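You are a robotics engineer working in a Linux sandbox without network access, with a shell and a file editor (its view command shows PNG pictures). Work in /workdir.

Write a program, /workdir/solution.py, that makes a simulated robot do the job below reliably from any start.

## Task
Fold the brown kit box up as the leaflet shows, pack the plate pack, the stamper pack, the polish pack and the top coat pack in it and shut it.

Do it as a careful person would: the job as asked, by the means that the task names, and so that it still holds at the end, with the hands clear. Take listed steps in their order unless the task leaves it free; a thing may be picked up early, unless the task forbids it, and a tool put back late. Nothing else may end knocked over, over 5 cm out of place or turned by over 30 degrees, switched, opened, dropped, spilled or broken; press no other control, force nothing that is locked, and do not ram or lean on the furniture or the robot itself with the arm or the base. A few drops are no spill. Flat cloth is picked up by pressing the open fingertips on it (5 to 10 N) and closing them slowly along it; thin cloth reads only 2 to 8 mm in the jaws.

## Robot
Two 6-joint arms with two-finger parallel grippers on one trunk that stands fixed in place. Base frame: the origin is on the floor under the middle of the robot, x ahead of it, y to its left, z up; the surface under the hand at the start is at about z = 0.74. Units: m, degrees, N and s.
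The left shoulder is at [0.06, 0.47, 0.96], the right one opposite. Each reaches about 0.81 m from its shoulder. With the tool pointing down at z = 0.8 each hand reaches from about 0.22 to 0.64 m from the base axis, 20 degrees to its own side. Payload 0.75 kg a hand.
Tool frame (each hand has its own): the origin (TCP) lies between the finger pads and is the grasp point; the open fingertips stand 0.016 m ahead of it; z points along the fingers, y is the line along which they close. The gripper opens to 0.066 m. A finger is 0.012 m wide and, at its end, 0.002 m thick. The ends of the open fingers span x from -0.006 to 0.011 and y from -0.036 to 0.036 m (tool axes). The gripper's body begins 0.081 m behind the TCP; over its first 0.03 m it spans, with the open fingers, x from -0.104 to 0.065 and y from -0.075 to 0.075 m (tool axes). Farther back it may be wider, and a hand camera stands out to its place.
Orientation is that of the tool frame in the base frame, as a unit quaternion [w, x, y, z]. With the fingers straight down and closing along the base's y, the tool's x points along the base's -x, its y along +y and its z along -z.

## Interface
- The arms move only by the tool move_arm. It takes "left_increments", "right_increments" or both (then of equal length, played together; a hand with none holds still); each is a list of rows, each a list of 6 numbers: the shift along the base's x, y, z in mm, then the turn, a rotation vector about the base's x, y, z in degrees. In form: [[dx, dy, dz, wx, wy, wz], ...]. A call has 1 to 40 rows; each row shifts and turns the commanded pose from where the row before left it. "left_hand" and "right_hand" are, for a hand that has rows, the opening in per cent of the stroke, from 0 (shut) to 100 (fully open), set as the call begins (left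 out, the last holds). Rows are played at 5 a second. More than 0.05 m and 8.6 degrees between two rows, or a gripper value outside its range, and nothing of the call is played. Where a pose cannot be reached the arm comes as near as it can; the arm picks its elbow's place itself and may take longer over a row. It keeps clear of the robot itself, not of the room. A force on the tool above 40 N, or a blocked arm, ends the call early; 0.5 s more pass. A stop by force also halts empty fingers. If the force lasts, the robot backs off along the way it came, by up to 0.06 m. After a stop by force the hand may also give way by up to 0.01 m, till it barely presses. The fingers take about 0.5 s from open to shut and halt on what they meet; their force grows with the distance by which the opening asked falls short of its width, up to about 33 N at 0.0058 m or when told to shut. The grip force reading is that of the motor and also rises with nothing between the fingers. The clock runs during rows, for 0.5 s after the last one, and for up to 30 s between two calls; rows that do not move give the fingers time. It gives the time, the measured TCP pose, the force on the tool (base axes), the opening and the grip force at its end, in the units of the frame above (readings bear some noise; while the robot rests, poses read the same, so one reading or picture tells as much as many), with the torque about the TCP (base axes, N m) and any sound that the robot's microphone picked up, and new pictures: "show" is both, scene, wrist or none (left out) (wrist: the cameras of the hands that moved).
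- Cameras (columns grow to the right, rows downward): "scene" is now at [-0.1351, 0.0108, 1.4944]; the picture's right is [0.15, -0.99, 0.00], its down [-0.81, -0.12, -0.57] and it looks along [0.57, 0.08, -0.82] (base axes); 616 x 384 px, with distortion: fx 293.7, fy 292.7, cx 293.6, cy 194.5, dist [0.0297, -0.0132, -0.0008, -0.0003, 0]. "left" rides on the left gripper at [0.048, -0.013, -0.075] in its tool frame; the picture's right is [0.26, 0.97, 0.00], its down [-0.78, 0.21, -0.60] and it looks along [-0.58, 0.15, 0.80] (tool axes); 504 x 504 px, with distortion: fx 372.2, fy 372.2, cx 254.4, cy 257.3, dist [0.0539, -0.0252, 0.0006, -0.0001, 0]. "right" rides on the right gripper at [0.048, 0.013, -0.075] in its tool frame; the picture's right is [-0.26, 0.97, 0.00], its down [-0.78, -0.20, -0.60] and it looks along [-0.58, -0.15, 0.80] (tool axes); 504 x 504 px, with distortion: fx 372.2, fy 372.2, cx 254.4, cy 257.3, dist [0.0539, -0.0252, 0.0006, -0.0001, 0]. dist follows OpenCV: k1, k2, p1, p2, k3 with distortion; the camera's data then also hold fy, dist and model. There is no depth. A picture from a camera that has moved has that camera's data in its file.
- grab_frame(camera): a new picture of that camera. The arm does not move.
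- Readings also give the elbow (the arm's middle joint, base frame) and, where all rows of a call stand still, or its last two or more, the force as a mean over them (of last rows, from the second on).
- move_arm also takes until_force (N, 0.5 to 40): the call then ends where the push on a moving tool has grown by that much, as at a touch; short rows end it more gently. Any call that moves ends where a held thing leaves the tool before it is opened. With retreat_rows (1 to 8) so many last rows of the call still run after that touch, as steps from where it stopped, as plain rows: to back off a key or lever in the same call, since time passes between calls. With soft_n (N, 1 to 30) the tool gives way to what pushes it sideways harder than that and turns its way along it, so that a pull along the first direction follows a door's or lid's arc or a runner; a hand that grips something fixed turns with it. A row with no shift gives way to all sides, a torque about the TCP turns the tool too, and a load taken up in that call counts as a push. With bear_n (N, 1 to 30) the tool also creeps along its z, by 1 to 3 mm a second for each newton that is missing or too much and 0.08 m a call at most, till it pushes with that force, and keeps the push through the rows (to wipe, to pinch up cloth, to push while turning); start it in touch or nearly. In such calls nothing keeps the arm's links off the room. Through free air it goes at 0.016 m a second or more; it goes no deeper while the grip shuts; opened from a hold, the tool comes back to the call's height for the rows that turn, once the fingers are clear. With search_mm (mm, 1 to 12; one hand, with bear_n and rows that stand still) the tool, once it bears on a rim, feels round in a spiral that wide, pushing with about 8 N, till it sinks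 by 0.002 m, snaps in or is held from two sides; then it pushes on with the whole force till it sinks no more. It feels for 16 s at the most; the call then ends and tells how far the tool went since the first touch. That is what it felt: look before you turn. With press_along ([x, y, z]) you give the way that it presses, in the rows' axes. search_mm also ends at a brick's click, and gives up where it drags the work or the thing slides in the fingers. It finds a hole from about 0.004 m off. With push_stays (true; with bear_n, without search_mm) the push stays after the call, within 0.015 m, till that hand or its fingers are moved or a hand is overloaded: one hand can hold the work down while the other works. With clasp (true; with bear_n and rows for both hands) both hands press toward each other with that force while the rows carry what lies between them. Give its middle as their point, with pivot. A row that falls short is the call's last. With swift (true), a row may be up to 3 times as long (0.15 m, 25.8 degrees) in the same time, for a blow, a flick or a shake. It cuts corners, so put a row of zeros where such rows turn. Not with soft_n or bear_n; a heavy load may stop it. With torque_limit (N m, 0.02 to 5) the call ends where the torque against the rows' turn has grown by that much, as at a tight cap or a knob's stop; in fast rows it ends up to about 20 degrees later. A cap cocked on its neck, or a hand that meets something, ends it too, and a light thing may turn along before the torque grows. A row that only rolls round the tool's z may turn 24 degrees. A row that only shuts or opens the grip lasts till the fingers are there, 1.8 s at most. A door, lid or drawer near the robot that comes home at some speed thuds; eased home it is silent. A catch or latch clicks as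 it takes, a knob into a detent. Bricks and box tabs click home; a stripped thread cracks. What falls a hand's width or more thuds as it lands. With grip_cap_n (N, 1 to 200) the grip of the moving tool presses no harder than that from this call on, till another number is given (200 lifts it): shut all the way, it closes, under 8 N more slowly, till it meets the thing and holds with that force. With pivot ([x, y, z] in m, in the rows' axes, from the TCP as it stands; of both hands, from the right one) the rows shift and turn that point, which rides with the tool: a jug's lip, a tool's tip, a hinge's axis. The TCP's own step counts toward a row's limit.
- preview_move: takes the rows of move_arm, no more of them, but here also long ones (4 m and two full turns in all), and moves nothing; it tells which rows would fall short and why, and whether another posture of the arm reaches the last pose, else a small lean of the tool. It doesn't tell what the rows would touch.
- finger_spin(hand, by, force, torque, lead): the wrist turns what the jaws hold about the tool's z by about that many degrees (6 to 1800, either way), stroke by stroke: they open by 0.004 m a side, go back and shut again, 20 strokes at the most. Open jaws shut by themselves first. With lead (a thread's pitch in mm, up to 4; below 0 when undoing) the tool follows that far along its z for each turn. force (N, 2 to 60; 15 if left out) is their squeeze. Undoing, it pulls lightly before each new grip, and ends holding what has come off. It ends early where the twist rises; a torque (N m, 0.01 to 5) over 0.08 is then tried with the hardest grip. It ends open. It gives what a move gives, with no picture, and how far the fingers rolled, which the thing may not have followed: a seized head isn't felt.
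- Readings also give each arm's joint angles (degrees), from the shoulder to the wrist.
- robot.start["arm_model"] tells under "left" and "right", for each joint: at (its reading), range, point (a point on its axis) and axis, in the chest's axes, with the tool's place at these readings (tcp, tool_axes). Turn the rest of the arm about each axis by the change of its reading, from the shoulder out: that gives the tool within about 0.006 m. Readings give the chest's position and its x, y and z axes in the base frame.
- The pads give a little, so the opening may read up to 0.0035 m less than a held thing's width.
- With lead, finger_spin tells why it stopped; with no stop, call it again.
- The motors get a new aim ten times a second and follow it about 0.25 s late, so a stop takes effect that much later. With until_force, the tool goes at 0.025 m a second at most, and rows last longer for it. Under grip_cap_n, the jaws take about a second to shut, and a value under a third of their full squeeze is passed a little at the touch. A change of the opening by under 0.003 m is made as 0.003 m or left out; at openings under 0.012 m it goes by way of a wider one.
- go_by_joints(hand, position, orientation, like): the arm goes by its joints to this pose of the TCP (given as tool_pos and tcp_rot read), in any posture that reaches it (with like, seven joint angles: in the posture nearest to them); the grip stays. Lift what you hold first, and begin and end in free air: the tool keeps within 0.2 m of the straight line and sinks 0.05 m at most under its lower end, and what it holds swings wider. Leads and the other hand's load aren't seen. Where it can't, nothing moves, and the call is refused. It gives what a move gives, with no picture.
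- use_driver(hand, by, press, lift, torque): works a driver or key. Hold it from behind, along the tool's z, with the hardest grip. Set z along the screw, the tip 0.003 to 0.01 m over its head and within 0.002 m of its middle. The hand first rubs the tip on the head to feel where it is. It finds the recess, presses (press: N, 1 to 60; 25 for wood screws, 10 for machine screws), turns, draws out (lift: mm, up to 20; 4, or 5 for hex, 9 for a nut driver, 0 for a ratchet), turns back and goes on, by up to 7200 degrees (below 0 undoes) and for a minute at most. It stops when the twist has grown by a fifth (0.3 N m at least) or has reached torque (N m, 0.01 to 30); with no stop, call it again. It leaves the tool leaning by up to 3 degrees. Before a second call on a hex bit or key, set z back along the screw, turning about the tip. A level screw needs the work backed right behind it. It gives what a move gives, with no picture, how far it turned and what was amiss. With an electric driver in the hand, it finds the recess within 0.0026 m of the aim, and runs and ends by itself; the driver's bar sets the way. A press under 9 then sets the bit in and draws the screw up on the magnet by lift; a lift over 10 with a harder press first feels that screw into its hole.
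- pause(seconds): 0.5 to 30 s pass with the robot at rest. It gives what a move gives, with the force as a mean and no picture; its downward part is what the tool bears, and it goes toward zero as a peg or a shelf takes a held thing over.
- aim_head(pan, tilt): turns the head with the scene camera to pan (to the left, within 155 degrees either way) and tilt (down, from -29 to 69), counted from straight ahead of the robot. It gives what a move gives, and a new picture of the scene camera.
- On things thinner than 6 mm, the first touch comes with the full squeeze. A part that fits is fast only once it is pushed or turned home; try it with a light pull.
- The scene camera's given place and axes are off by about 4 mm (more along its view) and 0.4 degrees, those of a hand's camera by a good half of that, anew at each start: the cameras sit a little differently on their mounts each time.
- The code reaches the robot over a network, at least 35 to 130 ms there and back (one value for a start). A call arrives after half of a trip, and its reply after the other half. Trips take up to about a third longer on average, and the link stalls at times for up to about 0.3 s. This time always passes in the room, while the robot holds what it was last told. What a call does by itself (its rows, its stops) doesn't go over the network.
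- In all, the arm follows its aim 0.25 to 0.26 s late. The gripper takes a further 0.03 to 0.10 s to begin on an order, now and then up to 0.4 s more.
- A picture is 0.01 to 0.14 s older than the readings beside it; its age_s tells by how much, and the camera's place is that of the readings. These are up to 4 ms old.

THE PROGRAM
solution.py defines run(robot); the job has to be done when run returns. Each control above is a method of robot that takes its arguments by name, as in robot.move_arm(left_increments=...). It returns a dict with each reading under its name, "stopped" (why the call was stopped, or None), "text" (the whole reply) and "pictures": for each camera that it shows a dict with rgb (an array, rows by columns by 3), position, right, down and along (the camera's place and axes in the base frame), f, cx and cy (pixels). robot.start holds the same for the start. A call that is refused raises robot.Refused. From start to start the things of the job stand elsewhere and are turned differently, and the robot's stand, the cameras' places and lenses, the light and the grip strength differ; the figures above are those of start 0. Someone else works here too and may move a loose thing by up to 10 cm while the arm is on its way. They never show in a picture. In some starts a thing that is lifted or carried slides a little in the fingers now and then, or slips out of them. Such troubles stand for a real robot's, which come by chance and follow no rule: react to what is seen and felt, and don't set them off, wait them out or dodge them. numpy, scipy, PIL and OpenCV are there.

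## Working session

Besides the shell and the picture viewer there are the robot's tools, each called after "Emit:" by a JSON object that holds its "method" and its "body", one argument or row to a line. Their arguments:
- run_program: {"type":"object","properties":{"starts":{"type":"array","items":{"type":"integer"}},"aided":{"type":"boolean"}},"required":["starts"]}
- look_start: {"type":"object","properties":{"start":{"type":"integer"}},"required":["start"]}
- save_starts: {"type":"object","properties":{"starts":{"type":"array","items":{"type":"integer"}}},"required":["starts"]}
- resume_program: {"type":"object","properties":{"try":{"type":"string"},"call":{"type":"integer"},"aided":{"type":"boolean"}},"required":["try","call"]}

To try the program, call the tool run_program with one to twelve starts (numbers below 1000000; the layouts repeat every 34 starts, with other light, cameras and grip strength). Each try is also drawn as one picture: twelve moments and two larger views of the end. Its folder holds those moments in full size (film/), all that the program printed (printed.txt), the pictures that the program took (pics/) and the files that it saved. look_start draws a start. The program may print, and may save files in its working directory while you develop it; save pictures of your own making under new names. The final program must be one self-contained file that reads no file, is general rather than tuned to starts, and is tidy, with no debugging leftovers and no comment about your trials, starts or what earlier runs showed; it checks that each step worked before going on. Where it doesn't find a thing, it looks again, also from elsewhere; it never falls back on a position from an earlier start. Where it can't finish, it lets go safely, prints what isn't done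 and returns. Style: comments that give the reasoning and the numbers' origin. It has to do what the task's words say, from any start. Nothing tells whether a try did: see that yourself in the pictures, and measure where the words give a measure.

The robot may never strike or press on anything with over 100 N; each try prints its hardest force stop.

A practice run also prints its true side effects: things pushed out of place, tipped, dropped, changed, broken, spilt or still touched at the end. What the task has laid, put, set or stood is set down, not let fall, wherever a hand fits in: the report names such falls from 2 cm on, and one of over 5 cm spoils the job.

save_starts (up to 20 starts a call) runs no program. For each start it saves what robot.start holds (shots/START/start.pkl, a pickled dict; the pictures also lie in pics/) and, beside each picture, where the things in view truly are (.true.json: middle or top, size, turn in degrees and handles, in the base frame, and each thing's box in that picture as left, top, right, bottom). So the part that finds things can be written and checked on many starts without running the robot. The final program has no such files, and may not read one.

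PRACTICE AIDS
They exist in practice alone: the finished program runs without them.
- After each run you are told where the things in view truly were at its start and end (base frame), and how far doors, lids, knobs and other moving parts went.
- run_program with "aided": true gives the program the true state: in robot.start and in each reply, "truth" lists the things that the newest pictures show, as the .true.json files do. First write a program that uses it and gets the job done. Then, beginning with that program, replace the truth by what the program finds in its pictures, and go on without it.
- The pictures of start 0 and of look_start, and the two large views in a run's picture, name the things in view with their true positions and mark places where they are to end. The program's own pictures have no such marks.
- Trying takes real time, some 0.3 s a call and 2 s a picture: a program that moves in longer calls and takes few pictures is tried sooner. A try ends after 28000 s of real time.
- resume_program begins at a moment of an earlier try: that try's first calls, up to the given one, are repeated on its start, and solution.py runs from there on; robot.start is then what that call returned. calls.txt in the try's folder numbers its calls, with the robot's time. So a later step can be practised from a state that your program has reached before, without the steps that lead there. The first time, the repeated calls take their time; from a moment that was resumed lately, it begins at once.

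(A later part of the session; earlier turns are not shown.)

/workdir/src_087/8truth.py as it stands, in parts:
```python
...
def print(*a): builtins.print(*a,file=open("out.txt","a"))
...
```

Emit:
{"method": "run_program", "body": {
  "starts": [247,248,249,250,251,252,253,254,255,256,257,258]
}}

```text
start 247: the program ran to its end; ended at 1757 s after 1282 calls; force stops 0; side effects: none; picture: runs/089_start247/film.png
truly, at the start (base frame, m): brown kit box middle [0.486, 0.043, 0.741], turned -177.0 degrees; plate pack middle [0.361, -0.506, 0.749], turned 158.0 degrees; brown kit box inside top [0.486, 0.042, 0.742], turned -177.0 degrees; stamper pack middle [0.479, -0.411, 0.753], turned -88.0 degrees; polish pack middle [0.488, 0.409, 0.753], turned 167.0 degrees; top coat pack middle [0.348, 0.293, 0.753], turned -112.0 degrees; brown kit box right front ear middle [0.363, 0.158, 0.741], turned to -0.0 degrees (shut 90.0, open 0.0); brown kit box right side middle [0.369, 0.037, 0.741], turned to 0.0 degrees (shut 90.0, open 0.0); brown kit box right lid wing middle [0.391, -0.204, 0.741], turned to 0.0 degrees (shut 90.0, open 0.0); brown kit box front wall middle [0.479, 0.164, 0.741], turned to -0.0 degrees (shut 90.0, open 0.0); brown kit box wall top middle [0.478, 0.192, 0.741], turned to -0.0 degrees (shut 90.0, open 0.0); brown kit box inner wall middle [0.476, 0.22, 0.741], turned to -0.0 degrees (shut 90.0, open 0.0); brown kit box right back ear middle [0.376, -0.083, 0.741], turned to 0.0 degrees (shut 90.0, open 0.0); brown kit box lid middle [0.499, -0.194, 0.741], turned to 0.0 degrees (shut 90.0, open 0.0); brown kit box back wall middle [0.493, -0.077, 0.741], turned to -0.0 degrees (shut 90.0, open 0.0);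 brown kit box lid flap middle [0.505, -0.307, 0.741], turned to 0.0 degrees (shut 90.0, open 0.0)
truly, at the end (base frame, m): brown kit box middle [0.347, 0.013, 0.741], turned -179.0 degrees; plate pack middle [0.348, -0.022, 0.751], turned -180.0 degrees; brown kit box inside top [0.347, 0.011, 0.742], turned -179.0 degrees; stamper pack middle [0.299, 0.05, 0.755], turned -89.0 degrees; polish pack middle [0.393, 0.052, 0.755], turned 92.0 degrees; top coat pack middle [0.347, 0.052, 0.755], turned -88.0 degrees
truly, parts that move: brown kit box right front ear turns from 90 (shut) to 0 (open) degrees: -0 at the start, -27.7 to 152.4 on the way, 89.6 at the end; brown kit box right side turns from 90 (shut) to 0 (open) degrees: 0 at the start, 0 to 150 on the way, 90.2 at the end; brown kit box right lid wing turns from 90 (shut) to 0 (open) degrees: 0 at the start, 0 to 157.1 on the way, 93.5 at the end; brown kit box front wall turns from 90 (shut) to 0 (open) degrees: -0 at the start, -0 to 90.5 on the way, 89.5 at the end; brown kit box wall top turns from 90 (shut) to 0 (open) degrees: -0 at the start, -0.2 to 101.3 on the way, 94.1 at the end; brown kit box inner wall turns from 90 (shut) to 0 (open) degrees: -0 at the start, -0 to 105.9 on the way, 85.1 at the end; brown kit box right back ear turns from 90 (shut) to 0 (open) degrees: 0 at the start, -27.7 to 159.3 on the way, 89.6 at the end; brown kit box lid turns from 90 (shut) to 0 (open) degrees: 0 at the start, -3 to 92.9 on the way, 92.9 at the end
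The box is folded, packed and shut.

start 248: the program ran to its end; ended at 1829 s after 1274 calls; force stops 0; side effects: none; picture: runs/089_start248/film.png
truly, at the start (base frame, m): brown kit box middle [0.431, -0.082, 0.741], turned 175.0 degrees; plate pack middle [0.462, -0.415, 0.751], turned 34.0 degrees; brown kit box inside top [0.43, -0.083, 0.742], turned 175.0 degrees; stamper pack middle [0.592, -0.418, 0.753], turned 147.0 degrees; polish pack middle [0.511, 0.394, 0.753], turned 73.0 degrees; top coat pack middle [0.467, 0.303, 0.753], turned 5.0 degrees; brown kit box lid middle [0.41, -0.319, 0.741], turned to -0.0 degrees (shut 90.0, open 0.0); brown kit box left lid wing middle [0.518, -0.332, 0.741], turned to 0.0 degrees (shut 90.0, open 0.0); brown kit box back wall middle [0.42, -0.202, 0.741], turned to -0.0 degrees (shut 90.0, open 0.0); brown kit box left back ear middle [0.537, -0.212, 0.741], turned to 0.0 degrees (shut 90.0, open 0.0); brown kit box lid flap middle [0.4, -0.432, 0.741], turned to -0.0 degrees (shut 90.0, open 0.0); brown kit box right lid wing middle [0.302, -0.314, 0.741], turned to 0.0 degrees (shut 90.0, open 0.0); brown kit box right front ear middle [0.325, 0.049, 0.741], turned to -0.0 degrees (shut 90.0, open 0.0); brown kit box right back ear middle [0.304, -0.192, 0.741], turned to 0.0 degrees (shut 90.0, open 0.0); brown kit box right side middle [0.314, -0.072, 0.741], turned to -0.0 degrees (shut 90.0, open 0.0); brown kit box left side middle [0.547, -0.092, 0.741], turned to 0.0 degrees (shut 90.0, open 0.0)
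truly, at the end (base frame, m): brown kit box middle [0.349, 0.014, 0.741], turned -180.0 degrees; plate pack middle [0.35, -0.023, 0.751], turned 0.0 degrees; brown kit box inside top [0.349, 0.013, 0.742], turned -180.0 degrees; stamper pack middle [0.299, 0.056, 0.755], turned -89.0 degrees; polish pack middle [0.391, 0.053, 0.755], turned -91.0 degrees; top coat pack middle [0.347, 0.055, 0.755], turned -90.0 degrees
truly, parts that move: brown kit box lid turns from 90 (shut) to 0 (open) degrees: -0 at the start, -2.3 to 93.6 on the way, 93.6 at the end; brown kit box left lid wing turns from 90 (shut) to 0 (open) degrees: 0 at the start, 0 to 163.5 on the way, 97.3 at the end; brown kit box back wall turns from 90 (shut) to 0 (open) degrees: -0 at the start, -3.4 to 90.8 on the way, 87.8 at the end; brown kit box left back ear turns from 90 (shut) to 0 (open) degrees: 0 at the start, -27.1 to 158 on the way, 89.6 at the end; brown kit box lid flap turns from 90 (shut) to 0 (open) degrees: -0 at the start, -40.9 to 116.3 on the way, 86.3 at the end; brown kit box right lid wing turns from 90 (shut) to 0 (open) degrees: 0 at the start, 0 to 160.7 on the way, 95.8 at the end; brown kit box right front ear turns from 90 (shut) to 0 (open) degrees: -0 at the start, -23.1 to 149 on the way, 89.6 at the end; brown kit box right back ear turns from 90 (shut) to 0 (open) degrees: 0 at the start, -23.1 to 157.8 on the way, 89.6 at the end
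The box is folded, packed and shut.

start 249: the program ran to its end; ended at 1810 s after 1298 calls; force stops 0; side effects: none; picture: runs/089_start249/film.png
truly, at the start (base frame, m): brown kit box middle [0.437, -0.027, 0.741], turned 179.0 degrees; plate pack middle [0.512, -0.409, 0.751], turned -52.0 degrees; brown kit box inside top [0.437, -0.028, 0.742], turned 179.0 degrees; stamper pack middle [0.666, -0.313, 0.753], turned 113.0 degrees; polish pack middle [0.4, 0.354, 0.753], turned 47.0 degrees; top coat pack middle [0.511, 0.458, 0.753], turned -8.0 degrees; brown kit box right back ear middle [0.318, -0.145, 0.741], turned to 0.0 degrees (shut 90.0, open 0.0); brown kit box right side middle [0.32, -0.025, 0.741], turned to -0.0 degrees (shut 90.0, open 0.0); brown kit box back wall middle [0.435, -0.148, 0.741], turned to -0.0 degrees (shut 90.0, open 0.0); brown kit box right lid wing middle [0.325, -0.267, 0.741], turned to -0.0 degrees (shut 90.0, open 0.0); brown kit box right front ear middle [0.322, 0.096, 0.741], turned to -0.0 degrees (shut 90.0, open 0.0); brown kit box lid middle [0.433, -0.265, 0.741], turned to 0.0 degrees (shut 90.0, open 0.0); brown kit box wall top middle [0.44, 0.122, 0.741], turned to -0.0 degrees (shut 90.0, open 0.0); brown kit box front wall middle [0.439, 0.094, 0.741], turned to -0.0 degrees (shut 90.0, open 0.0); brown kit box inner wall middle [0.44, 0.15, 0.741], turned to -0.0 degrees (shut 90.0, open 0.0); brown kit box left back ear middle [0.552, -0.149, 0.741], turned to 0.0 degrees (shut 90.0, open 0.0)
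truly, at the end (base frame, m): brown kit box middle [0.382, 0.01, 0.741], turned 178.0 degrees; plate pack middle [0.377, -0.023, 0.751], turned -2.0 degrees; brown kit box inside top [0.382, 0.009, 0.742], turned 178.0 degrees; stamper pack middle [0.334, 0.048, 0.755], turned -91.0 degrees; polish pack middle [0.429, 0.048, 0.755], turned -92.0 degrees; top coat pack middle [0.381, 0.049, 0.755], turned -92.0 degrees
truly, parts that move: brown kit box right back ear turns from 90 (shut) to 0 (open) degrees: 0 at the start, -23.8 to 153.6 on the way, 89.5 at the end; brown kit box right side turns from 90 (shut) to 0 (open) degrees: -0 at the start, -11.1 to 147.6 on the way, 90.8 at the end; brown kit box back wall turns from 90 (shut) to 0 (open) degrees: -0 at the start, -1.9 to 90.6 on the way, 87.8 at the end; brown kit box right lid wing turns from 90 (shut) to 0 (open) degrees: -0 at the start, -0 to 161.2 on the way, 96.2 at the end; brown kit box right front ear turns from 90 (shut) to 0 (open) degrees: -0 at the start, -23.9 to 152 on the way, 89.6 at the end; brown kit box lid turns from 90 (shut) to 0 (open) degrees: 0 at the start, -0.6 to 93.3 on the way, 93.3 at the end; brown kit box wall top turns from 90 (shut) to 0 (open) degrees: -0 at the start, -0.1 to 100.5 on the way, 88.9 at the end; brown kit box front wall turns from 90 (shut) to 0 (open) degrees: -0 at the start, -0 to 90.5 on the way, 89.5 at the end
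The box is folded, packed and shut.

start 250: the program ran to its end; ended at 1757 s after 1201 calls; force stops 0; side effects: none; picture: runs/089_start250/film.png
truly, at the start (base frame, m): brown kit box middle [0.379, 0.074, 0.741], turned -174.0 degrees; plate pack middle [0.333, -0.304, 0.751], turned -121.0 degrees; brown kit box inside top [0.38, 0.073, 0.742], turned -174.0 degrees; stamper pack middle [0.491, -0.273, 0.755], turned -166.0 degrees; polish pack middle [0.366, 0.364, 0.753], turned 12.0 degrees; top coat pack middle [0.446, 0.515, 0.753], turned 145.0 degrees; brown kit box back wall middle [0.392, -0.046, 0.741], turned to 0.0 degrees (shut 90.0, open 0.0); brown kit box right back ear middle [0.276, -0.058, 0.741], turned to 0.0 degrees (shut 90.0, open 0.0); brown kit box right lid wing middle [0.298, -0.178, 0.741], turned to 0.0 degrees (shut 90.0, open 0.0); brown kit box lid middle [0.405, -0.163, 0.741], turned to -0.0 degrees (shut 90.0, open 0.0); brown kit box front wall middle [0.366, 0.194, 0.741], turned to -0.0 degrees (shut 90.0, open 0.0); brown kit box wall top middle [0.363, 0.222, 0.741], turned to -0.0 degrees (shut 90.0, open 0.0); brown kit box inner wall middle [0.36, 0.25, 0.741], turned to -0.0 degrees (shut 90.0, open 0.0); brown kit box right front ear middle [0.25, 0.182, 0.741], turned to 0.0 degrees (shut 90.0, open 0.0); brown kit box left front ear middle [0.482, 0.207, 0.741], turned to -0.0 degrees (shut 90.0, open 0.0); brown kit box right side middle [0.263, 0.061, 0.741], turned to 0.0 degrees (shut 90.0, open 0.0)
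truly, at the end (base frame, m): brown kit box middle [0.354, 0.007, 0.741], turned -179.0 degrees; plate pack middle [0.356, -0.029, 0.751], turned -179.0 degrees; brown kit box inside top [0.354, 0.006, 0.742], turned -179.0 degrees; stamper pack middle [0.305, 0.049, 0.755], turned -89.0 degrees; polish pack middle [0.397, 0.049, 0.755], turned -88.0 degrees; top coat pack middle [0.351, 0.047, 0.755], turned 92.0 degrees
truly, parts that move: brown kit box back wall turns from 90 (shut) to 0 (open) degrees: 0 at the start, -1.9 to 91.1 on the way, 87.7 at the end; brown kit box right back ear turns from 90 (shut) to 0 (open) degrees: 0 at the start, -22.4 to 158.6 on the way, 89.6 at the end; brown kit box right lid wing turns from 90 (shut) to 0 (open) degrees: 0 at the start, 0 to 162.2 on the way, 96.7 at the end; brown kit box lid turns from 90 (shut) to 0 (open) degrees: -0 at the start, -0.1 to 92.3 on the way, 92.3 at the end; brown kit box front wall turns from 90 (shut) to 0 (open) degrees: -0 at the start, -0 to 90.5 on the way, 89.5 at the end; brown kit box wall top turns from 90 (shut) to 0 (open) degrees: -0 at the start, -0 to 100.8 on the way, 92.8 at the end; brown kit box inner wall turns from 90 (shut) to 0 (open) degrees: -0 at the start, -0 to 106.4 on the way, 86.4 at the end; brown kit box right front ear turns from 90 (shut) to 0 (open) degrees: 0 at the start, -22.5 to 149.2 on the way, 89.6 at the end
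The box is folded, packed and shut.

start 251: the program ran to its end; ended at 1640 s after 1197 calls; force stops 0; side effects: none; picture: runs/089_start251/film.png
truly, at the start (base frame, m): brown kit box middle [0.44, 0.152, 0.741], turned 151.0 degrees; plate pack middle [0.551, -0.35, 0.749], turned -120.0 degrees; brown kit box inside top [0.44, 0.151, 0.742], turned 151.0 degrees; stamper pack middle [0.433, -0.364, 0.753], turned -16.0 degrees; polish pack middle [0.359, 0.55, 0.753], turned 123.0 degrees; top coat pack middle [0.563, 0.448, 0.753], turned 144.0 degrees; brown kit box right front ear middle [0.397, 0.315, 0.741], turned to -0.0 degrees (shut 90.0, open 0.0); brown kit box inner wall middle [0.526, 0.307, 0.741], turned to -0.0 degrees (shut 90.0, open 0.0); brown kit box wall top middle [0.512, 0.282, 0.741], turned to -0.0 degrees (shut 90.0, open 0.0); brown kit box front wall middle [0.499, 0.258, 0.741], turned to -0.0 degrees (shut 90.0, open 0.0); brown kit box right side middle [0.338, 0.208, 0.741], turned to 0.0 degrees (shut 90.0, open 0.0); brown kit box lid middle [0.326, -0.056, 0.741], turned to -0.0 degrees (shut 90.0, open 0.0); brown kit box right lid wing middle [0.229, -0.007, 0.741], turned to 0.0 degrees (shut 90.0, open 0.0); brown kit box left front ear middle [0.601, 0.202, 0.741], turned to -0.0 degrees (shut 90.0, open 0.0); brown kit box back wall middle [0.382, 0.046, 0.741], turned to -0.0 degrees (shut 90.0, open 0.0); brown kit box lid flap middle [0.271, -0.155, 0.741], turned to 0.0 degrees (shut 90.0, open 0.0)
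truly, at the end (base frame, m): brown kit box middle [0.351, 0.012, 0.741], turned -179.0 degrees; plate pack middle [0.351, -0.025, 0.751], turned -178.0 degrees; brown kit box inside top [0.351, 0.011, 0.742], turned -179.0 degrees; stamper pack middle [0.304, 0.049, 0.755], turned 92.0 degrees; polish pack middle [0.393, 0.051, 0.755], turned 92.0 degrees; top coat pack middle [0.347, 0.051, 0.755], turned 91.0 degrees
truly, parts that move: brown kit box right front ear turns from 90 (shut) to 0 (open) degrees: -0 at the start, -28.3 to 148.1 on the way, 89.6 at the end; brown kit box inner wall turns from 90 (shut) to 0 (open) degrees: -0 at the start, -0 to 104.5 on the way, 86.7 at the end; brown kit box wall top turns from 90 (shut) to 0 (open) degrees: -0 at the start, -0.1 to 101.7 on the way, 92.5 at the end; brown kit box front wall turns from 90 (shut) to 0 (open) degrees: -0 at the start, -0 to 90.5 on the way, 89.5 at the end; brown kit box right side turns from 90 (shut) to 0 (open) degrees: 0 at the start, 0 to 150.2 on the way, 91.2 at the end; brown kit box lid turns from 90 (shut) to 0 (open) degrees: -0 at the start, -0.8 to 93.3 on the way, 93.3 at the end; brown kit box right lid wing turns from 90 (shut) to 0 (open) degrees: 0 at the start, 0 to 159.9 on the way, 95.4 at the end; brown kit box left front ear turns from 90 (shut) to 0 (open) degrees: -0 at the start, -27.7 to 151.4 on the way, 89.6 at the end
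The box is folded, packed and shut.

start 252: the program ran to its end; ended at 2130 s after 1577 calls; force stops 0; side effects: none; picture: runs/089_start252/film.png
truly, at the start (base frame, m): brown kit box middle [0.462, 0.004, 0.741], turned 165.0 degrees; plate pack middle [0.538, -0.447, 0.749], turned 25.0 degrees; brown kit box inside top [0.462, 0.003, 0.742], turned 165.0 degrees; stamper pack middle [0.681, -0.359, 0.753], turned 118.0 degrees; polish pack middle [0.456, 0.306, 0.753], turned -178.0 degrees; top coat pack middle [0.439, 0.413, 0.753], turned 157.0 degrees; brown kit box right back ear middle [0.318, -0.08, 0.741], turned to 0.0 degrees (shut 90.0, open 0.0); brown kit box right lid wing middle [0.294, -0.2, 0.741], turned to 0.0 degrees (shut 90.0, open 0.0); brown kit box right front ear middle [0.382, 0.152, 0.741], turned to -0.0 degrees (shut 90.0, open 0.0); brown kit box right side middle [0.349, 0.035, 0.741], turned to 0.0 degrees (shut 90.0, open 0.0); brown kit box back wall middle [0.43, -0.112, 0.741], turned to -0.0 degrees (shut 90.0, open 0.0); brown kit box lid middle [0.399, -0.225, 0.741], turned to 0.0 degrees (shut 90.0, open 0.0); brown kit box front wall middle [0.494, 0.121, 0.741], turned to -0.0 degrees (shut 90.0, open 0.0); brown kit box wall top middle [0.502, 0.148, 0.741], turned to -0.0 degrees (shut 90.0, open 0.0); brown kit box inner wall middle [0.509, 0.175, 0.741], turned to -0.0 degrees (shut 90.0, open 0.0); brown kit box lid flap middle [0.369, -0.334, 0.741], turned to 0.0 degrees (shut 90.0, open 0.0)
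truly, at the end (base frame, m): brown kit box middle [0.374, 0.005, 0.741], turned -177.0 degrees; plate pack middle [0.374, -0.032, 0.751], turned 3.0 degrees; brown kit box inside top [0.374, 0.003, 0.742], turned -177.0 degrees; stamper pack middle [0.323, 0.038, 0.755], turned -86.0 degrees; polish pack middle [0.412, 0.048, 0.755], turned 94.0 degrees; top coat pack middle [0.366, 0.042, 0.755], turned 94.0 degrees
truly, parts that move: brown kit box right back ear turns from 90 (shut) to 0 (open) degrees: 0 at the start, -27.7 to 155.3 on the way, 89.6 at the end; brown kit box right lid wing turns from 90 (shut) to 0 (open) degrees: 0 at the start, 0 to 161.7 on the way, 94 at the end; brown kit box right front ear turns from 90 (shut) to 0 (open) degrees: -0 at the start, -27.7 to 149.6 on the way, 89.6 at the end; brown kit box right side turns from 90 (shut) to 0 (open) degrees: 0 at the start, -11.4 to 150.1 on the way, 90.6 at the end; brown kit box back wall turns from 90 (shut) to 0 (open) degrees: -0 at the start, -3.3 to 90.9 on the way, 88.3 at the end; brown kit box lid turns from 90 (shut) to 0 (open) degrees: 0 at the start, -0.5 to 92.3 on the way, 92.3 at the end; brown kit box front wall turns from 90 (shut) to 0 (open) degrees: -0 at the start, -0 to 90.9 on the way, 89.5 at the end; brown kit box wall top turns from 90 (shut) to 0 (open) degrees: -0 at the start, -0 to 99.7 on the way, 93.3 at the end
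Trying again, since the inner wall does not go down.
Trying again, since the inner wall does not go down.
Trying again, since the arm fell short (out of reach).
The box is folded, packed and shut.

start 253: the program ran to its end; ended at 1766 s after 1263 calls; force stops 0; side effects: none; picture: runs/089_start253/film.png
truly, at the start (base frame, m): brown kit box middle [0.408, 0.076, 0.741], turned 167.0 degrees; plate pack middle [0.306, -0.399, 0.749], turned 59.0 degrees; brown kit box inside top [0.408, 0.075, 0.742], turned 167.0 degrees; stamper pack middle [0.585, -0.385, 0.753], turned 132.0 degrees; polish pack middle [0.364, 0.331, 0.753], turned -15.0 degrees; top coat pack middle [0.498, 0.377, 0.753], turned 152.0 degrees; brown kit box right side middle [0.294, 0.102, 0.741], turned to 0.0 degrees (shut 90.0, open 0.0); brown kit box right front ear middle [0.322, 0.221, 0.741], turned to -0.0 degrees (shut 90.0, open 0.0); brown kit box front wall middle [0.436, 0.194, 0.741], turned to -0.0 degrees (shut 90.0, open 0.0); brown kit box back wall middle [0.381, -0.041, 0.741], turned to -0.0 degrees (shut 90.0, open 0.0); brown kit box lid middle [0.355, -0.155, 0.741], turned to 0.0 degrees (shut 90.0, open 0.0); brown kit box wall top middle [0.442, 0.222, 0.741], turned to -0.0 degrees (shut 90.0, open 0.0); brown kit box right back ear middle [0.268, -0.015, 0.741], turned to 0.0 degrees (shut 90.0, open 0.0); brown kit box right lid wing middle [0.249, -0.135, 0.741], turned to 0.0 degrees (shut 90.0, open 0.0); brown kit box inner wall middle [0.448, 0.249, 0.741], turned to -0.0 degrees (shut 90.0, open 0.0); brown kit box left lid wing middle [0.46, -0.183, 0.741], turned to 0.0 degrees (shut 90.0, open 0.0)
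truly, at the end (base frame, m): brown kit box middle [0.347, 0.008, 0.741], turned -179.0 degrees; plate pack middle [0.347, -0.029, 0.751], turned 2.0 degrees; brown kit box inside top [0.347, 0.007, 0.742], turned -179.0 degrees; stamper pack middle [0.3, 0.048, 0.755], turned -88.0 degrees; polish pack middle [0.391, 0.049, 0.755], turned -89.0 degrees; top coat pack middle [0.343, 0.046, 0.755], turned 91.0 degrees
truly, parts that move: brown kit box right side turns from 90 (shut) to 0 (open) degrees: 0 at the start, 0 to 149.5 on the way, 91.3 at the end; brown kit box right front ear turns from 90 (shut) to 0 (open) degrees: -0 at the start, -27.7 to 149.3 on the way, 89.6 at the end; brown kit box front wall turns from 90 (shut) to 0 (open) degrees: -0 at the start, -0 to 90.5 on the way, 89.5 at the end; brown kit box back wall turns from 90 (shut) to 0 (open) degrees: -0 at the start, -3.6 to 91 on the way, 87.8 at the end; brown kit box lid turns from 90 (shut) to 0 (open) degrees: 0 at the start, -2.3 to 93.5 on the way, 93.5 at the end; brown kit box wall top turns from 90 (shut) to 0 (open) degrees: -0 at the start, -0.2 to 99.9 on the way, 88.8 at the end; brown kit box right back ear turns from 90 (shut) to 0 (open) degrees: 0 at the start, -27.7 to 157.8 on the way, 89.6 at the end; brown kit box right lid wing turns from 90 (shut) to 0 (open) degrees: 0 at the start, 0 to 160.7 on the way, 95.9 at the end
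The box is folded, packed and shut.

start 254: the program ran to its end; ended at 1764 s after 1265 calls; force stops 0; side effects: none; picture: runs/089_start254/film.png
truly, at the start (base frame, m): brown kit box middle [0.387, 0.099, 0.741], turned 175.0 degrees; plate pack middle [0.609, -0.363, 0.749], turned -63.0 degrees; brown kit box inside top [0.387, 0.098, 0.742], turned 175.0 degrees; stamper pack middle [0.349, -0.435, 0.753], turned 3.0 degrees; polish pack middle [0.396, 0.381, 0.753], turned 74.0 degrees; top coat pack middle [0.642, 0.427, 0.753], turned -33.0 degrees; brown kit box lid middle [0.366, -0.138, 0.741], turned to 0.0 degrees (shut 90.0, open 0.0); brown kit box front wall middle [0.398, 0.219, 0.741], turned to -0.0 degrees (shut 90.0, open 0.0); brown kit box left lid wing middle [0.474, -0.151, 0.741], turned to 0.0 degrees (shut 90.0, open 0.0); brown kit box wall top middle [0.4, 0.248, 0.741], turned to -0.0 degrees (shut 90.0, open 0.0); brown kit box back wall middle [0.376, -0.021, 0.741], turned to -0.0 degrees (shut 90.0, open 0.0); brown kit box right front ear middle [0.282, 0.23, 0.741], turned to -0.0 degrees (shut 90.0, open 0.0); brown kit box inner wall middle [0.403, 0.275, 0.741], turned to -0.0 degrees (shut 90.0, open 0.0); brown kit box right side middle [0.27, 0.109, 0.741], turned to -0.0 degrees (shut 90.0, open 0.0); brown kit box lid flap middle [0.356, -0.25, 0.741], turned to 0.0 degrees (shut 90.0, open 0.0); brown kit box left back ear middle [0.493, -0.031, 0.741], turned to 0.0 degrees (shut 90.0, open 0.0)
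truly, at the end (base frame, m): brown kit box middle [0.348, 0.013, 0.741], turned -177.0 degrees; plate pack middle [0.344, -0.022, 0.751], turned 4.0 degrees; brown kit box inside top [0.348, 0.012, 0.742], turned -177.0 degrees; stamper pack middle [0.3, 0.051, 0.755], turned 94.0 degrees; polish pack middle [0.39, 0.057, 0.755], turned -87.0 degrees; top coat pack middle [0.344, 0.052, 0.755], turned -87.0 degrees
truly, parts that move: brown kit box lid turns from 90 (shut) to 0 (open) degrees: 0 at the start, -2.7 to 92.7 on the way, 92.7 at the end; brown kit box front wall turns from 90 (shut) to 0 (open) degrees: -0 at the start, -0 to 90.5 on the way, 89.5 at the end; brown kit box left lid wing turns from 90 (shut) to 0 (open) degrees: 0 at the start, 0 to 160.4 on the way, 95.5 at the end; brown kit box wall top turns from 90 (shut) to 0 (open) degrees: -0 at the start, -0.1 to 101.9 on the way, 92.7 at the end; brown kit box back wall turns from 90 (shut) to 0 (open) degrees: -0 at the start, -1.8 to 91 on the way, 87.8 at the end; brown kit box right front ear turns from 90 (shut) to 0 (open) degrees: -0 at the start, -29.3 to 148.2 on the way, 89.6 at the end; brown kit box inner wall turns from 90 (shut) to 0 (open) degrees: -0 at the start, -0 to 106 on the way, 86.5 at the end; brown kit box right side turns from 90 (shut) to 0 (open) degrees: -0 at the start, -0 to 150.5 on the way, 91.3 at the end
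The box is folded, packed and shut.

start 255: the program ran to its end; ended at 1805 s after 1260 calls; force stops 0; side effects: none; picture: runs/089_start255/film.png
truly, at the start (base frame, m): brown kit box middle [0.437, 0.179, 0.741], turned 141.0 degrees; plate pack middle [0.392, -0.47, 0.749], turned -60.0 degrees; brown kit box inside top [0.436, 0.178, 0.742], turned 141.0 degrees; stamper pack middle [0.358, -0.344, 0.753], turned -67.0 degrees; polish pack middle [0.364, 0.441, 0.753], turned -143.0 degrees; top coat pack middle [0.514, 0.476, 0.753], turned 100.0 degrees; brown kit box right side middle [0.346, 0.253, 0.741], turned to 0.0 degrees (shut 90.0, open 0.0); brown kit box lid middle [0.287, -0.005, 0.741], turned to 0.0 degrees (shut 90.0, open 0.0); brown kit box right back ear middle [0.271, 0.16, 0.741], turned to 0.0 degrees (shut 90.0, open 0.0); brown kit box lid flap middle [0.215, -0.093, 0.741], turned to 0.0 degrees (shut 90.0, open 0.0); brown kit box left lid wing middle [0.368, -0.076, 0.741], turned to 0.0 degrees (shut 90.0, open 0.0); brown kit box back wall middle [0.361, 0.086, 0.741], turned to -0.0 degrees (shut 90.0, open 0.0); brown kit box right front ear middle [0.423, 0.347, 0.741], turned to -0.0 degrees (shut 90.0, open 0.0); brown kit box right lid wing middle [0.2, 0.06, 0.741], turned to 0.0 degrees (shut 90.0, open 0.0); brown kit box front wall middle [0.513, 0.273, 0.741], turned to -0.0 degrees (shut 90.0, open 0.0); brown kit box wall top middle [0.531, 0.295, 0.741], turned to -0.0 degrees (shut 90.0, open 0.0)
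truly, at the end (base frame, m): brown kit box middle [0.354, 0.003, 0.741], turned -176.0 degrees; plate pack middle [0.356, -0.033, 0.751], turned 3.0 degrees; brown kit box inside top [0.354, 0.002, 0.742], turned -176.0 degrees; stamper pack middle [0.302, 0.043, 0.755], turned 94.0 degrees; polish pack middle [0.395, 0.043, 0.755], turned 94.0 degrees; top coat pack middle [0.345, 0.041, 0.755], turned 93.0 degrees
truly, parts that move: brown kit box right side turns from 90 (shut) to 0 (open) degrees: 0 at the start, 0 to 146.8 on the way, 90.7 at the end; brown kit box lid turns from 90 (shut) to 0 (open) degrees: 0 at the start, 0 to 93.6 on the way, 93.6 at the end; brown kit box right back ear turns from 90 (shut) to 0 (open) degrees: 0 at the start, -21.4 to 156.9 on the way, 89.6 at the end; brown kit box lid flap turns from 90 (shut) to 0 (open) degrees: 0 at the start, -41.6 to 121.4 on the way, 86.4 at the end; brown kit box left lid wing turns from 90 (shut) to 0 (open) degrees: 0 at the start, 0 to 166.9 on the way, 99.4 at the end; brown kit box back wall turns from 90 (shut) to 0 (open) degrees: -0 at the start, -3.3 to 91 on the way, 87.8 at the end; brown kit box right front ear turns from 90 (shut) to 0 (open) degrees: -0 at the start, -21.5 to 149.1 on the way, 89.6 at the end; brown kit box right lid wing turns from 90 (shut) to 0 (open) degrees: 0 at the start, 0 to 163.3 on the way, 97.3 at the end
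The box is folded, packed and shut.

start 256: the program ran to its end; ended at 1681 s after 1201 calls; force stops 0; side effects: none; picture: runs/089_start256/film.png
truly, at the start (base frame, m): brown kit box middle [0.438, 0.108, 0.741], turned 163.0 degrees; plate pack middle [0.334, -0.393, 0.749], turned 101.0 degrees; brown kit box inside top [0.437, 0.107, 0.742], turned 163.0 degrees; stamper pack middle [0.516, -0.332, 0.753], turned 89.0 degrees; polish pack middle [0.35, 0.336, 0.753], turned 73.0 degrees; top coat pack middle [0.456, 0.512, 0.753], turned -50.0 degrees; brown kit box inner wall middle [0.489, 0.277, 0.741], turned to -0.0 degrees (shut 90.0, open 0.0); brown kit box wall top middle [0.481, 0.251, 0.741], turned to -0.0 degrees (shut 90.0, open 0.0); brown kit box right front ear middle [0.361, 0.258, 0.741], turned to -0.0 degrees (shut 90.0, open 0.0); brown kit box front wall middle [0.473, 0.223, 0.741], turned to -0.0 degrees (shut 90.0, open 0.0); brown kit box right lid wing middle [0.264, -0.092, 0.741], turned to 0.0 degrees (shut 90.0, open 0.0); brown kit box left front ear middle [0.585, 0.19, 0.741], turned to -0.0 degrees (shut 90.0, open 0.0); brown kit box right side middle [0.326, 0.142, 0.741], turned to 0.0 degrees (shut 90.0, open 0.0); brown kit box right back ear middle [0.291, 0.027, 0.741], turned to 0.0 degrees (shut 90.0, open 0.0); brown kit box lid middle [0.369, -0.119, 0.741], turned to 0.0 degrees (shut 90.0, open 0.0); brown kit box back wall middle [0.403, -0.008, 0.741], turned to -0.0 degrees (shut 90.0, open 0.0)
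truly, at the end (base frame, m): brown kit box middle [0.351, 0.011, 0.741], turned -178.0 degrees; plate pack middle [0.349, -0.026, 0.751], turned 3.0 degrees; brown kit box inside top [0.351, 0.01, 0.742], turned -178.0 degrees; stamper pack middle [0.301, 0.047, 0.755], turned 93.0 degrees; polish pack middle [0.394, 0.048, 0.755], turned 93.0 degrees; top coat pack middle [0.348, 0.05, 0.755], turned -88.0 degrees
truly, parts that move: brown kit box inner wall turns from 90 (shut) to 0 (open) degrees: -0 at the start, -0 to 105.9 on the way, 87.5 at the end; brown kit box wall top turns from 90 (shut) to 0 (open) degrees: -0 at the start, -0 to 102.3 on the way, 91.7 at the end; brown kit box right front ear turns from 90 (shut) to 0 (open) degrees: -0 at the start, -27.7 to 152 on the way, 89.6 at the end; brown kit box front wall turns from 90 (shut) to 0 (open) degrees: -0 at the start, -0 to 90.5 on the way, 89.5 at the end; brown kit box right lid wing turns from 90 (shut) to 0 (open) degrees: 0 at the start, 0 to 160.1 on the way, 95.5 at the end; brown kit box left front ear turns from 90 (shut) to 0 (open) degrees: -0 at the start, -27.8 to 152.1 on the way, 89.6 at the end; brown kit box right side turns from 90 (shut) to 0 (open) degrees: 0 at the start, -0.1 to 149 on the way, 91.2 at the end; brown kit box right back ear turns from 90 (shut) to 0 (open) degrees: 0 at the start, -27.7 to 156.5 on the way, 89.6 at the end
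The box is folded, packed and shut.

start 257: the program ran to its end; ended at 1901 s after 1352 calls; force stops 0; side effects: none; picture: runs/089_start257/film.png
truly, at the start (base frame, m): brown kit box middle [0.396, 0.059, 0.741], turned 168.0 degrees; plate pack middle [0.376, -0.338, 0.75], turned -138.0 degrees; brown kit box inside top [0.396, 0.058, 0.742], turned 168.0 degrees; stamper pack middle [0.498, -0.324, 0.753], turned -163.0 degrees; polish pack middle [0.574, 0.421, 0.753], turned -161.0 degrees; top coat pack middle [0.377, 0.325, 0.753], turned 77.0 degrees; brown kit box back wall middle [0.372, -0.059, 0.741], turned to -0.0 degrees (shut 90.0, open 0.0); brown kit box lid middle [0.349, -0.174, 0.741], turned to 0.0 degrees (shut 90.0, open 0.0); brown kit box right back ear middle [0.258, -0.035, 0.741], turned to 0.0 degrees (shut 90.0, open 0.0); brown kit box right lid wing middle [0.242, -0.156, 0.741], turned to 0.0 degrees (shut 90.0, open 0.0); brown kit box right front ear middle [0.306, 0.201, 0.741], turned to -0.0 degrees (shut 90.0, open 0.0); brown kit box wall top middle [0.426, 0.205, 0.741], turned to -0.0 degrees (shut 90.0, open 0.0); brown kit box left back ear middle [0.487, -0.082, 0.741], turned to 0.0 degrees (shut 90.0, open 0.0); brown kit box inner wall middle [0.432, 0.232, 0.741], turned to -0.0 degrees (shut 90.0, open 0.0); brown kit box front wall middle [0.421, 0.177, 0.741], turned to -0.0 degrees (shut 90.0, open 0.0); brown kit box left lid wing middle [0.454, -0.199, 0.741], turned to 0.0 degrees (shut 90.0, open 0.0)
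truly, at the end (base frame, m): brown kit box middle [0.361, 0.062, 0.741], turned -169.0 degrees; plate pack middle [0.365, 0.034, 0.751], turned -167.0 degrees; brown kit box inside top [0.361, 0.061, 0.742], turned -169.0 degrees; stamper pack middle [0.307, 0.087, 0.755], turned -77.0 degrees; polish pack middle [0.395, 0.105, 0.755], turned 102.0 degrees; top coat pack middle [0.351, 0.098, 0.755], turned 101.0 degrees; brown kit box wall top middle [0.343, 0.153, 0.793], turned to 95.6 degrees (shut 90.0, open 0.0); brown kit box front wall middle [0.342, 0.155, 0.767], turned to 89.5 degrees (shut 90.0, open 0.0); brown kit box inner wall middle [0.343, 0.15, 0.767], turned to 83.6 degrees (shut 90.0, open 0.0); brown kit box lid flap middle [0.344, 0.147, 0.767], turned to 86.5 degrees (shut 90.0, open 0.0)
truly, parts that move: brown kit box back wall turns from 90 (shut) to 0 (open) degrees: -0 at the start, -4 to 90.5 on the way, 87.8 at the end; brown kit box lid turns from 90 (shut) to 0 (open) degrees: 0 at the start, -2.3 to 93.4 on the way, 93.4 at the end; brown kit box right back ear turns from 90 (shut) to 0 (open) degrees: 0 at the start, -26.2 to 139.1 on the way, 89.5 at the end; brown kit box right lid wing turns from 90 (shut) to 0 (open) degrees: 0 at the start, 0 to 158.1 on the way, 91.3 at the end; brown kit box right front ear turns from 90 (shut) to 0 (open) degrees: -0 at the start, -26.3 to 148.2 on the way, 89.6 at the end; brown kit box wall top turns from 90 (shut) to 0 (open) degrees: -0 at the start, -0.1 to 102.6 on the way, 95.6 at the end; brown kit box left back ear turns from 90 (shut) to 0 (open) degrees: 0 at the start, -27.7 to 155 on the way, 89.6 at the end; brown kit box inner wall turns from 90 (shut) to 0 (open) degrees: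 -0 at the start, -0 to 106.3 on the way, 83.6 at the end
Trying again, since the finger did not get behind the back wall.
Trying again, since the finger did not get behind the back wall.
The box is folded, packed and shut.

start 258: the program ran to its end; ended at 1666 s after 1192 calls; force stops 0; side effects: none; picture: runs/089_start258/film.png
truly, at the start (base frame, m): brown kit box middle [0.464, -0.134, 0.741], turned 16.0 degrees; plate pack middle [0.394, -0.539, 0.749], turned -128.0 degrees; brown kit box inside top [0.463, -0.132, 0.742], turned 16.0 degrees; stamper pack middle [0.664, -0.317, 0.753], turned 63.0 degrees; polish pack middle [0.477, 0.319, 0.753], turned 19.0 degrees; top coat pack middle [0.327, 0.339, 0.753], turned -161.0 degrees; brown kit box left lid wing middle [0.292, 0.068, 0.741], turned to 0.0 degrees (shut 90.0, open 0.0); brown kit box lid middle [0.397, 0.095, 0.741], turned to 0.0 degrees (shut 90.0, open 0.0); brown kit box left front ear middle [0.385, -0.283, 0.741], turned to -0.0 degrees (shut 90.0, open 0.0); brown kit box lid flap middle [0.366, 0.203, 0.741], turned to 0.0 degrees (shut 90.0, open 0.0); brown kit box back wall middle [0.43, -0.018, 0.741], turned to -0.0 degrees (shut 90.0, open 0.0); brown kit box left back ear middle [0.318, -0.051, 0.741], turned to 0.0 degrees (shut 90.0, open 0.0); brown kit box front wall middle [0.497, -0.25, 0.741], turned to -0.0 degrees (shut 90.0, open 0.0); brown kit box wall top middle [0.505, -0.277, 0.741], turned to -0.0 degrees (shut 90.0, open 0.0); brown kit box left side middle [0.351, -0.166, 0.741], turned to 0.0 degrees (shut 90.0, open 0.0); brown kit box inner wall middle [0.513, -0.304, 0.741], turned to -0.0 degrees (shut 90.0, open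 0.0)
truly, at the end (base frame, m): brown kit box middle [0.347, -0.01, 0.741], turned 0.0 degrees; plate pack middle [0.349, -0.04, 0.751], turned 179.0 degrees; brown kit box inside top [0.347, -0.009, 0.742], turned 0.0 degrees; stamper pack middle [0.298, 0.04, 0.755], turned 89.0 degrees; polish pack middle [0.395, 0.035, 0.755], turned -91.0 degrees; top coat pack middle [0.347, 0.036, 0.755], turned 89.0 degrees
truly, parts that move: brown kit box left lid wing turns from 90 (shut) to 0 (open) degrees: 0 at the start, 0 to 159 on the way, 94.6 at the end; brown kit box lid turns from 90 (shut) to 0 (open) degrees: 0 at the start, -2.8 to 93.6 on the way, 93.6 at the end; brown kit box left front ear turns from 90 (shut) to 0 (open) degrees: -0 at the start, -27.7 to 150.1 on the way, 89.6 at the end; brown kit box lid flap turns from 90 (shut) to 0 (open) degrees: 0 at the start, -39.7 to 115.6 on the way, 86.3 at the end; brown kit box back wall turns from 90 (shut) to 0 (open) degrees: -0 at the start, -3.5 to 90.9 on the way, 87.8 at the end; brown kit box left back ear turns from 90 (shut) to 0 (open) degrees: 0 at the start, -27.7 to 156.1 on the way, 89.5 at the end; brown kit box front wall turns from 90 (shut) to 0 (open) degrees: -0 at the start, -0 to 90.5 on the way, 89.5 at the end; brown kit box wall top turns from 90 (shut) to 0 (open) degrees: -0 at the start, -0 to 102.1 on the way, 89.2 at the end
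The box is folded, packed and shut.
```

```bash
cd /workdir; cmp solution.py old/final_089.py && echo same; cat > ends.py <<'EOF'
import cv2,glob,numpy as np,sys
rows=[]
for d in sorted(glob.glob(f'runs/{sys.argv[1]}_start*')):
    fs=sorted(glob.glob(d+'/film/*.png')); t=[]
    im=cv2.imread(fs[-3]).astype(float); b,g,r=np.moveaxis(im,-1,0); m=(b>1.5*g+10)&(r>1.25*g+5); y,x=np.median(np.argwhere(m),axis=0)
    for f in (fs[-3],fs[-1]):
        t.append(cv2.resize(cv2.getRectSubPix(cv2.imread(f),(160,110),(float(x),float(y))),(240,165),interpolation=cv2.INTER_CUBIC))
    im=np.hstack(t); cv2.putText(im,d[-3:],(3,14),0,.5,(0,0,255)); rows.append(im)
rows+=[rows[0]*0]*(-len(rows)%3)
cv2.imwrite('v/a.png',np.vstack([np.hstack(rows[i:i+3]) for i in range(0,len(rows),3)]))
EOF
python3 ends.py 089
```

```text
same
```

View /workdir/v/a.png

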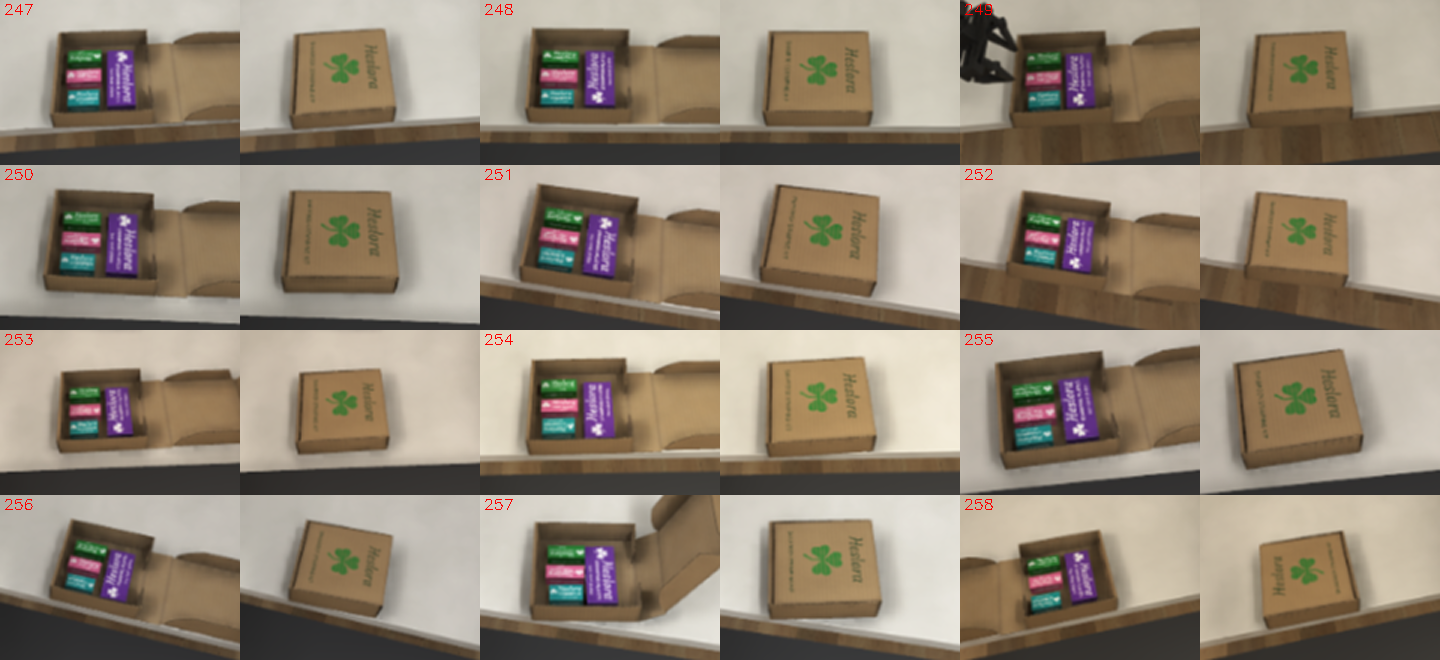

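```bash
cd /workdir; cat > lp.py <<'EOF'
# python3 lp.py run [a b] : pictures by call number
import sys,glob,os
run=glob.glob('runs/'+sys.argv[1]+'*')[0]
g=[(int(l.split()[0]),l.split()[1]) for l in open(run+'/calls.txt') if 'grab_frame' in l]
fs=sorted(glob.glob(run+'/pics/*.png'),key=lambda f:int(os.path.basename(f).split('_')[0]))[3:]
a,b=map(int,sys.argv[2:4])
print(' '.join(f'{c}={os.path.basename(f)[:-4]}' for (c,t),f in zip(g,fs) if a<=c<=b))
print('go_by',[l.split()[0] for l in open(run+'/calls.txt') if 'go_by' in l][::2],'pause',[l.split()[0] for l in open(run+'/calls.txt') if 'pause' in l])
EOF
python3 lp.py 089_start252 480 1000; python3 lp.py 089_start257 1150 1400
```

```text
500=538_scene 505=543_scene 509=547_scene 531=569_left 536=574_scene 560=598_scene 563=601_scene 567=605_scene 582=620_scene 595=633_left 601=639_scene 631=670_scene 639=678_scene 641=680_scene 656=695_scene 664=703_scene 674=713_left 678=717_scene 680=719_scene 695=734_right 728=769_scene 732=773_scene 753=794_scene 761=802_scene 785=826_scene 787=828_scene 807=848_right 848=890_right 882=924_right 924=967_scene 926=969_scene 936=979_scene 944=987_scene 946=989_scene 961=1004_scene 981=1024_left
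go_by ['485', '487', '548', '1213'] pause ['275', '350', '406', '419', '466', '701', '714', '938', '1019', '1056', '1144', '1178', '1276', '1540', '1571', '1576']
1151=1193_scene 1163=1205_scene 1164=1206_scene 1165=1207_scene 1166=1208_scene 1167=1209_scene 1168=1210_scene 1169=1211_scene 1170=1212_scene 1171=1213_scene 1172=1214_scene 1173=1215_scene 1174=1216_scene 1175=1217_scene 1176=1218_scene 1177=1219_scene 1178=1220_scene 1182=1224_left 1188=1230_scene 1192=1234_scene 1211=1253_right 1215=1257_scene 1231=1273_scene 1234=1276_scene 1247=1289_scene 1248=1290_scene 1253=1295_left 1257=1299_scene 1259=1301_scene 1282=1324_scene 1285=1327_scene 1298=1340_scene 1299=1341_scene 1302=1344_left 1306=1348_scene 1308=1350_scene 1325=1367_scene 1328=1370_scene 1352=1394_scene
go_by ['611'] pause ['288', '374', '420', '434', '482', '597', '609', '726', '801', '886', '931', '1222', '1346', '1351']
```

```bash
cd /workdir; sed -n 432,600p runs/089_start252/calls.txt | awk '{if(p)printf "%s:%.1f%s ",$1,$2-p,($4=="move_arm"?"":substr($4,1,2)); p=$2}'; echo; python3 lp.py 089_start252 400 480; python3 - <<'EOF'
import cv2,numpy as np
r='runs/089_start252/pics/'
ims=[]
for n in ('538_scene','543_scene','569_left','574_scene','598_scene','620_scene','633_left','639_scene','670_scene'):
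    im=cv2.imread(r+n+'.png')
    if 'scene' in n: im=im[110:270,190:430]
    im=cv2.resize(im,(450,300),interpolation=cv2.INTER_CUBIC); cv2.putText(im,n,(3,14),0,.5,(0,0,255)); ims.append(im)
cv2.imwrite('v/a.png',np.vstack([np.hstack(ims[i:i+3]) for i in (0,3,6)]))
EOF
```

```text
433:0.0gr 434:1.1 435:2.3 436:1.2 437:1.0 438:0.8 439:0.8 440:0.7 441:0.9 442:0.8 443:0.8 444:0.7 445:0.8 446:0.8 447:1.4 448:0.9 449:1.2 450:1.0 451:0.7 452:0.8 453:0.9 454:0.8 455:0.7 456:3.2 457:1.0 458:0.8 459:1.3 460:1.3 461:1.0 462:1.0 463:2.5 464:0.8 465:5.0 466:7.6pa 467:1.4 468:0.7 469:4.0 470:2.0 471:2.4 472:1.7 473:4.2 474:2.8 475:0.1gr 476:1.4 477:1.0 478:0.9 479:1.0 480:1.0 481:1.2 482:0.9 483:1.0 484:2.0 485:0.7go 486:0.8go 487:0.8go 488:0.8go 489:0.9 490:2.1 491:2.0 492:1.0 493:0.9 494:2.8 495:1.6 496:2.0 497:0.9 498:1.4 499:4.0 500:0.1gr 501:4.6 502:1.1 503:1.6 504:1.6 505:0.0gr 506:1.5 507:1.6 508:1.6 509:0.0gr 510:1.8 511:1.0 512:1.0 513:0.9 514:1.0 515:1.0 516:0.9 517:1.0 518:1.0 519:1.0 520:0.9 521:1.0 522:1.0 523:1.0 524:1.0 525:0.9 526:1.0 527:1.0 528:0.9 529:3.4 530:1.0 531:0.0gr 532:3.8 533:1.4 534:2.6 535:2.8 536:0.1gr 537:1.5 538:1.0 539:1.0 540:1.0 541:0.9 542:1.2 543:1.0 544:1.0 545:1.8 546:1.9 547:1.6 548:0.8go 549:0.8go 550:0.9 551:1.4 552:1.0 553:0.9 554:2.8 555:1.6 556:2.0 557:0.9 558:1.4 559:4.0 560:0.0gr 561:4.6 562:1.2 563:0.0gr 564:1.7 565:1.5 566:1.6 567:0.1gr 568:1.7 569:1.0 570:0.9 571:1.0 572:1.1 573:1.0 574:0.9 575:1.0 576:1.0 577:1.0 578:0.9 579:1.0 580:2.2 581:0.8 582:0.0gr 583:1.4 584:1.1 585:1.0 586:1.0 587:1.0 588:0.9 589:1.0 590:1.0 591:3.4 592:0.9 593:1.6 594:1.6 595:0.1gr 596:3.8 597:1.4 598:1.5 599:2.6 600:2.8 
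400=433_left 433=469_left 475=513_scene
go_by ['485', '487', '548', '1213'] pause ['275', '350', '406', '419', '466', '701', '714', '938', '1019', '1056', '1144', '1178', '1276', '1540', '1571', '1576']
```

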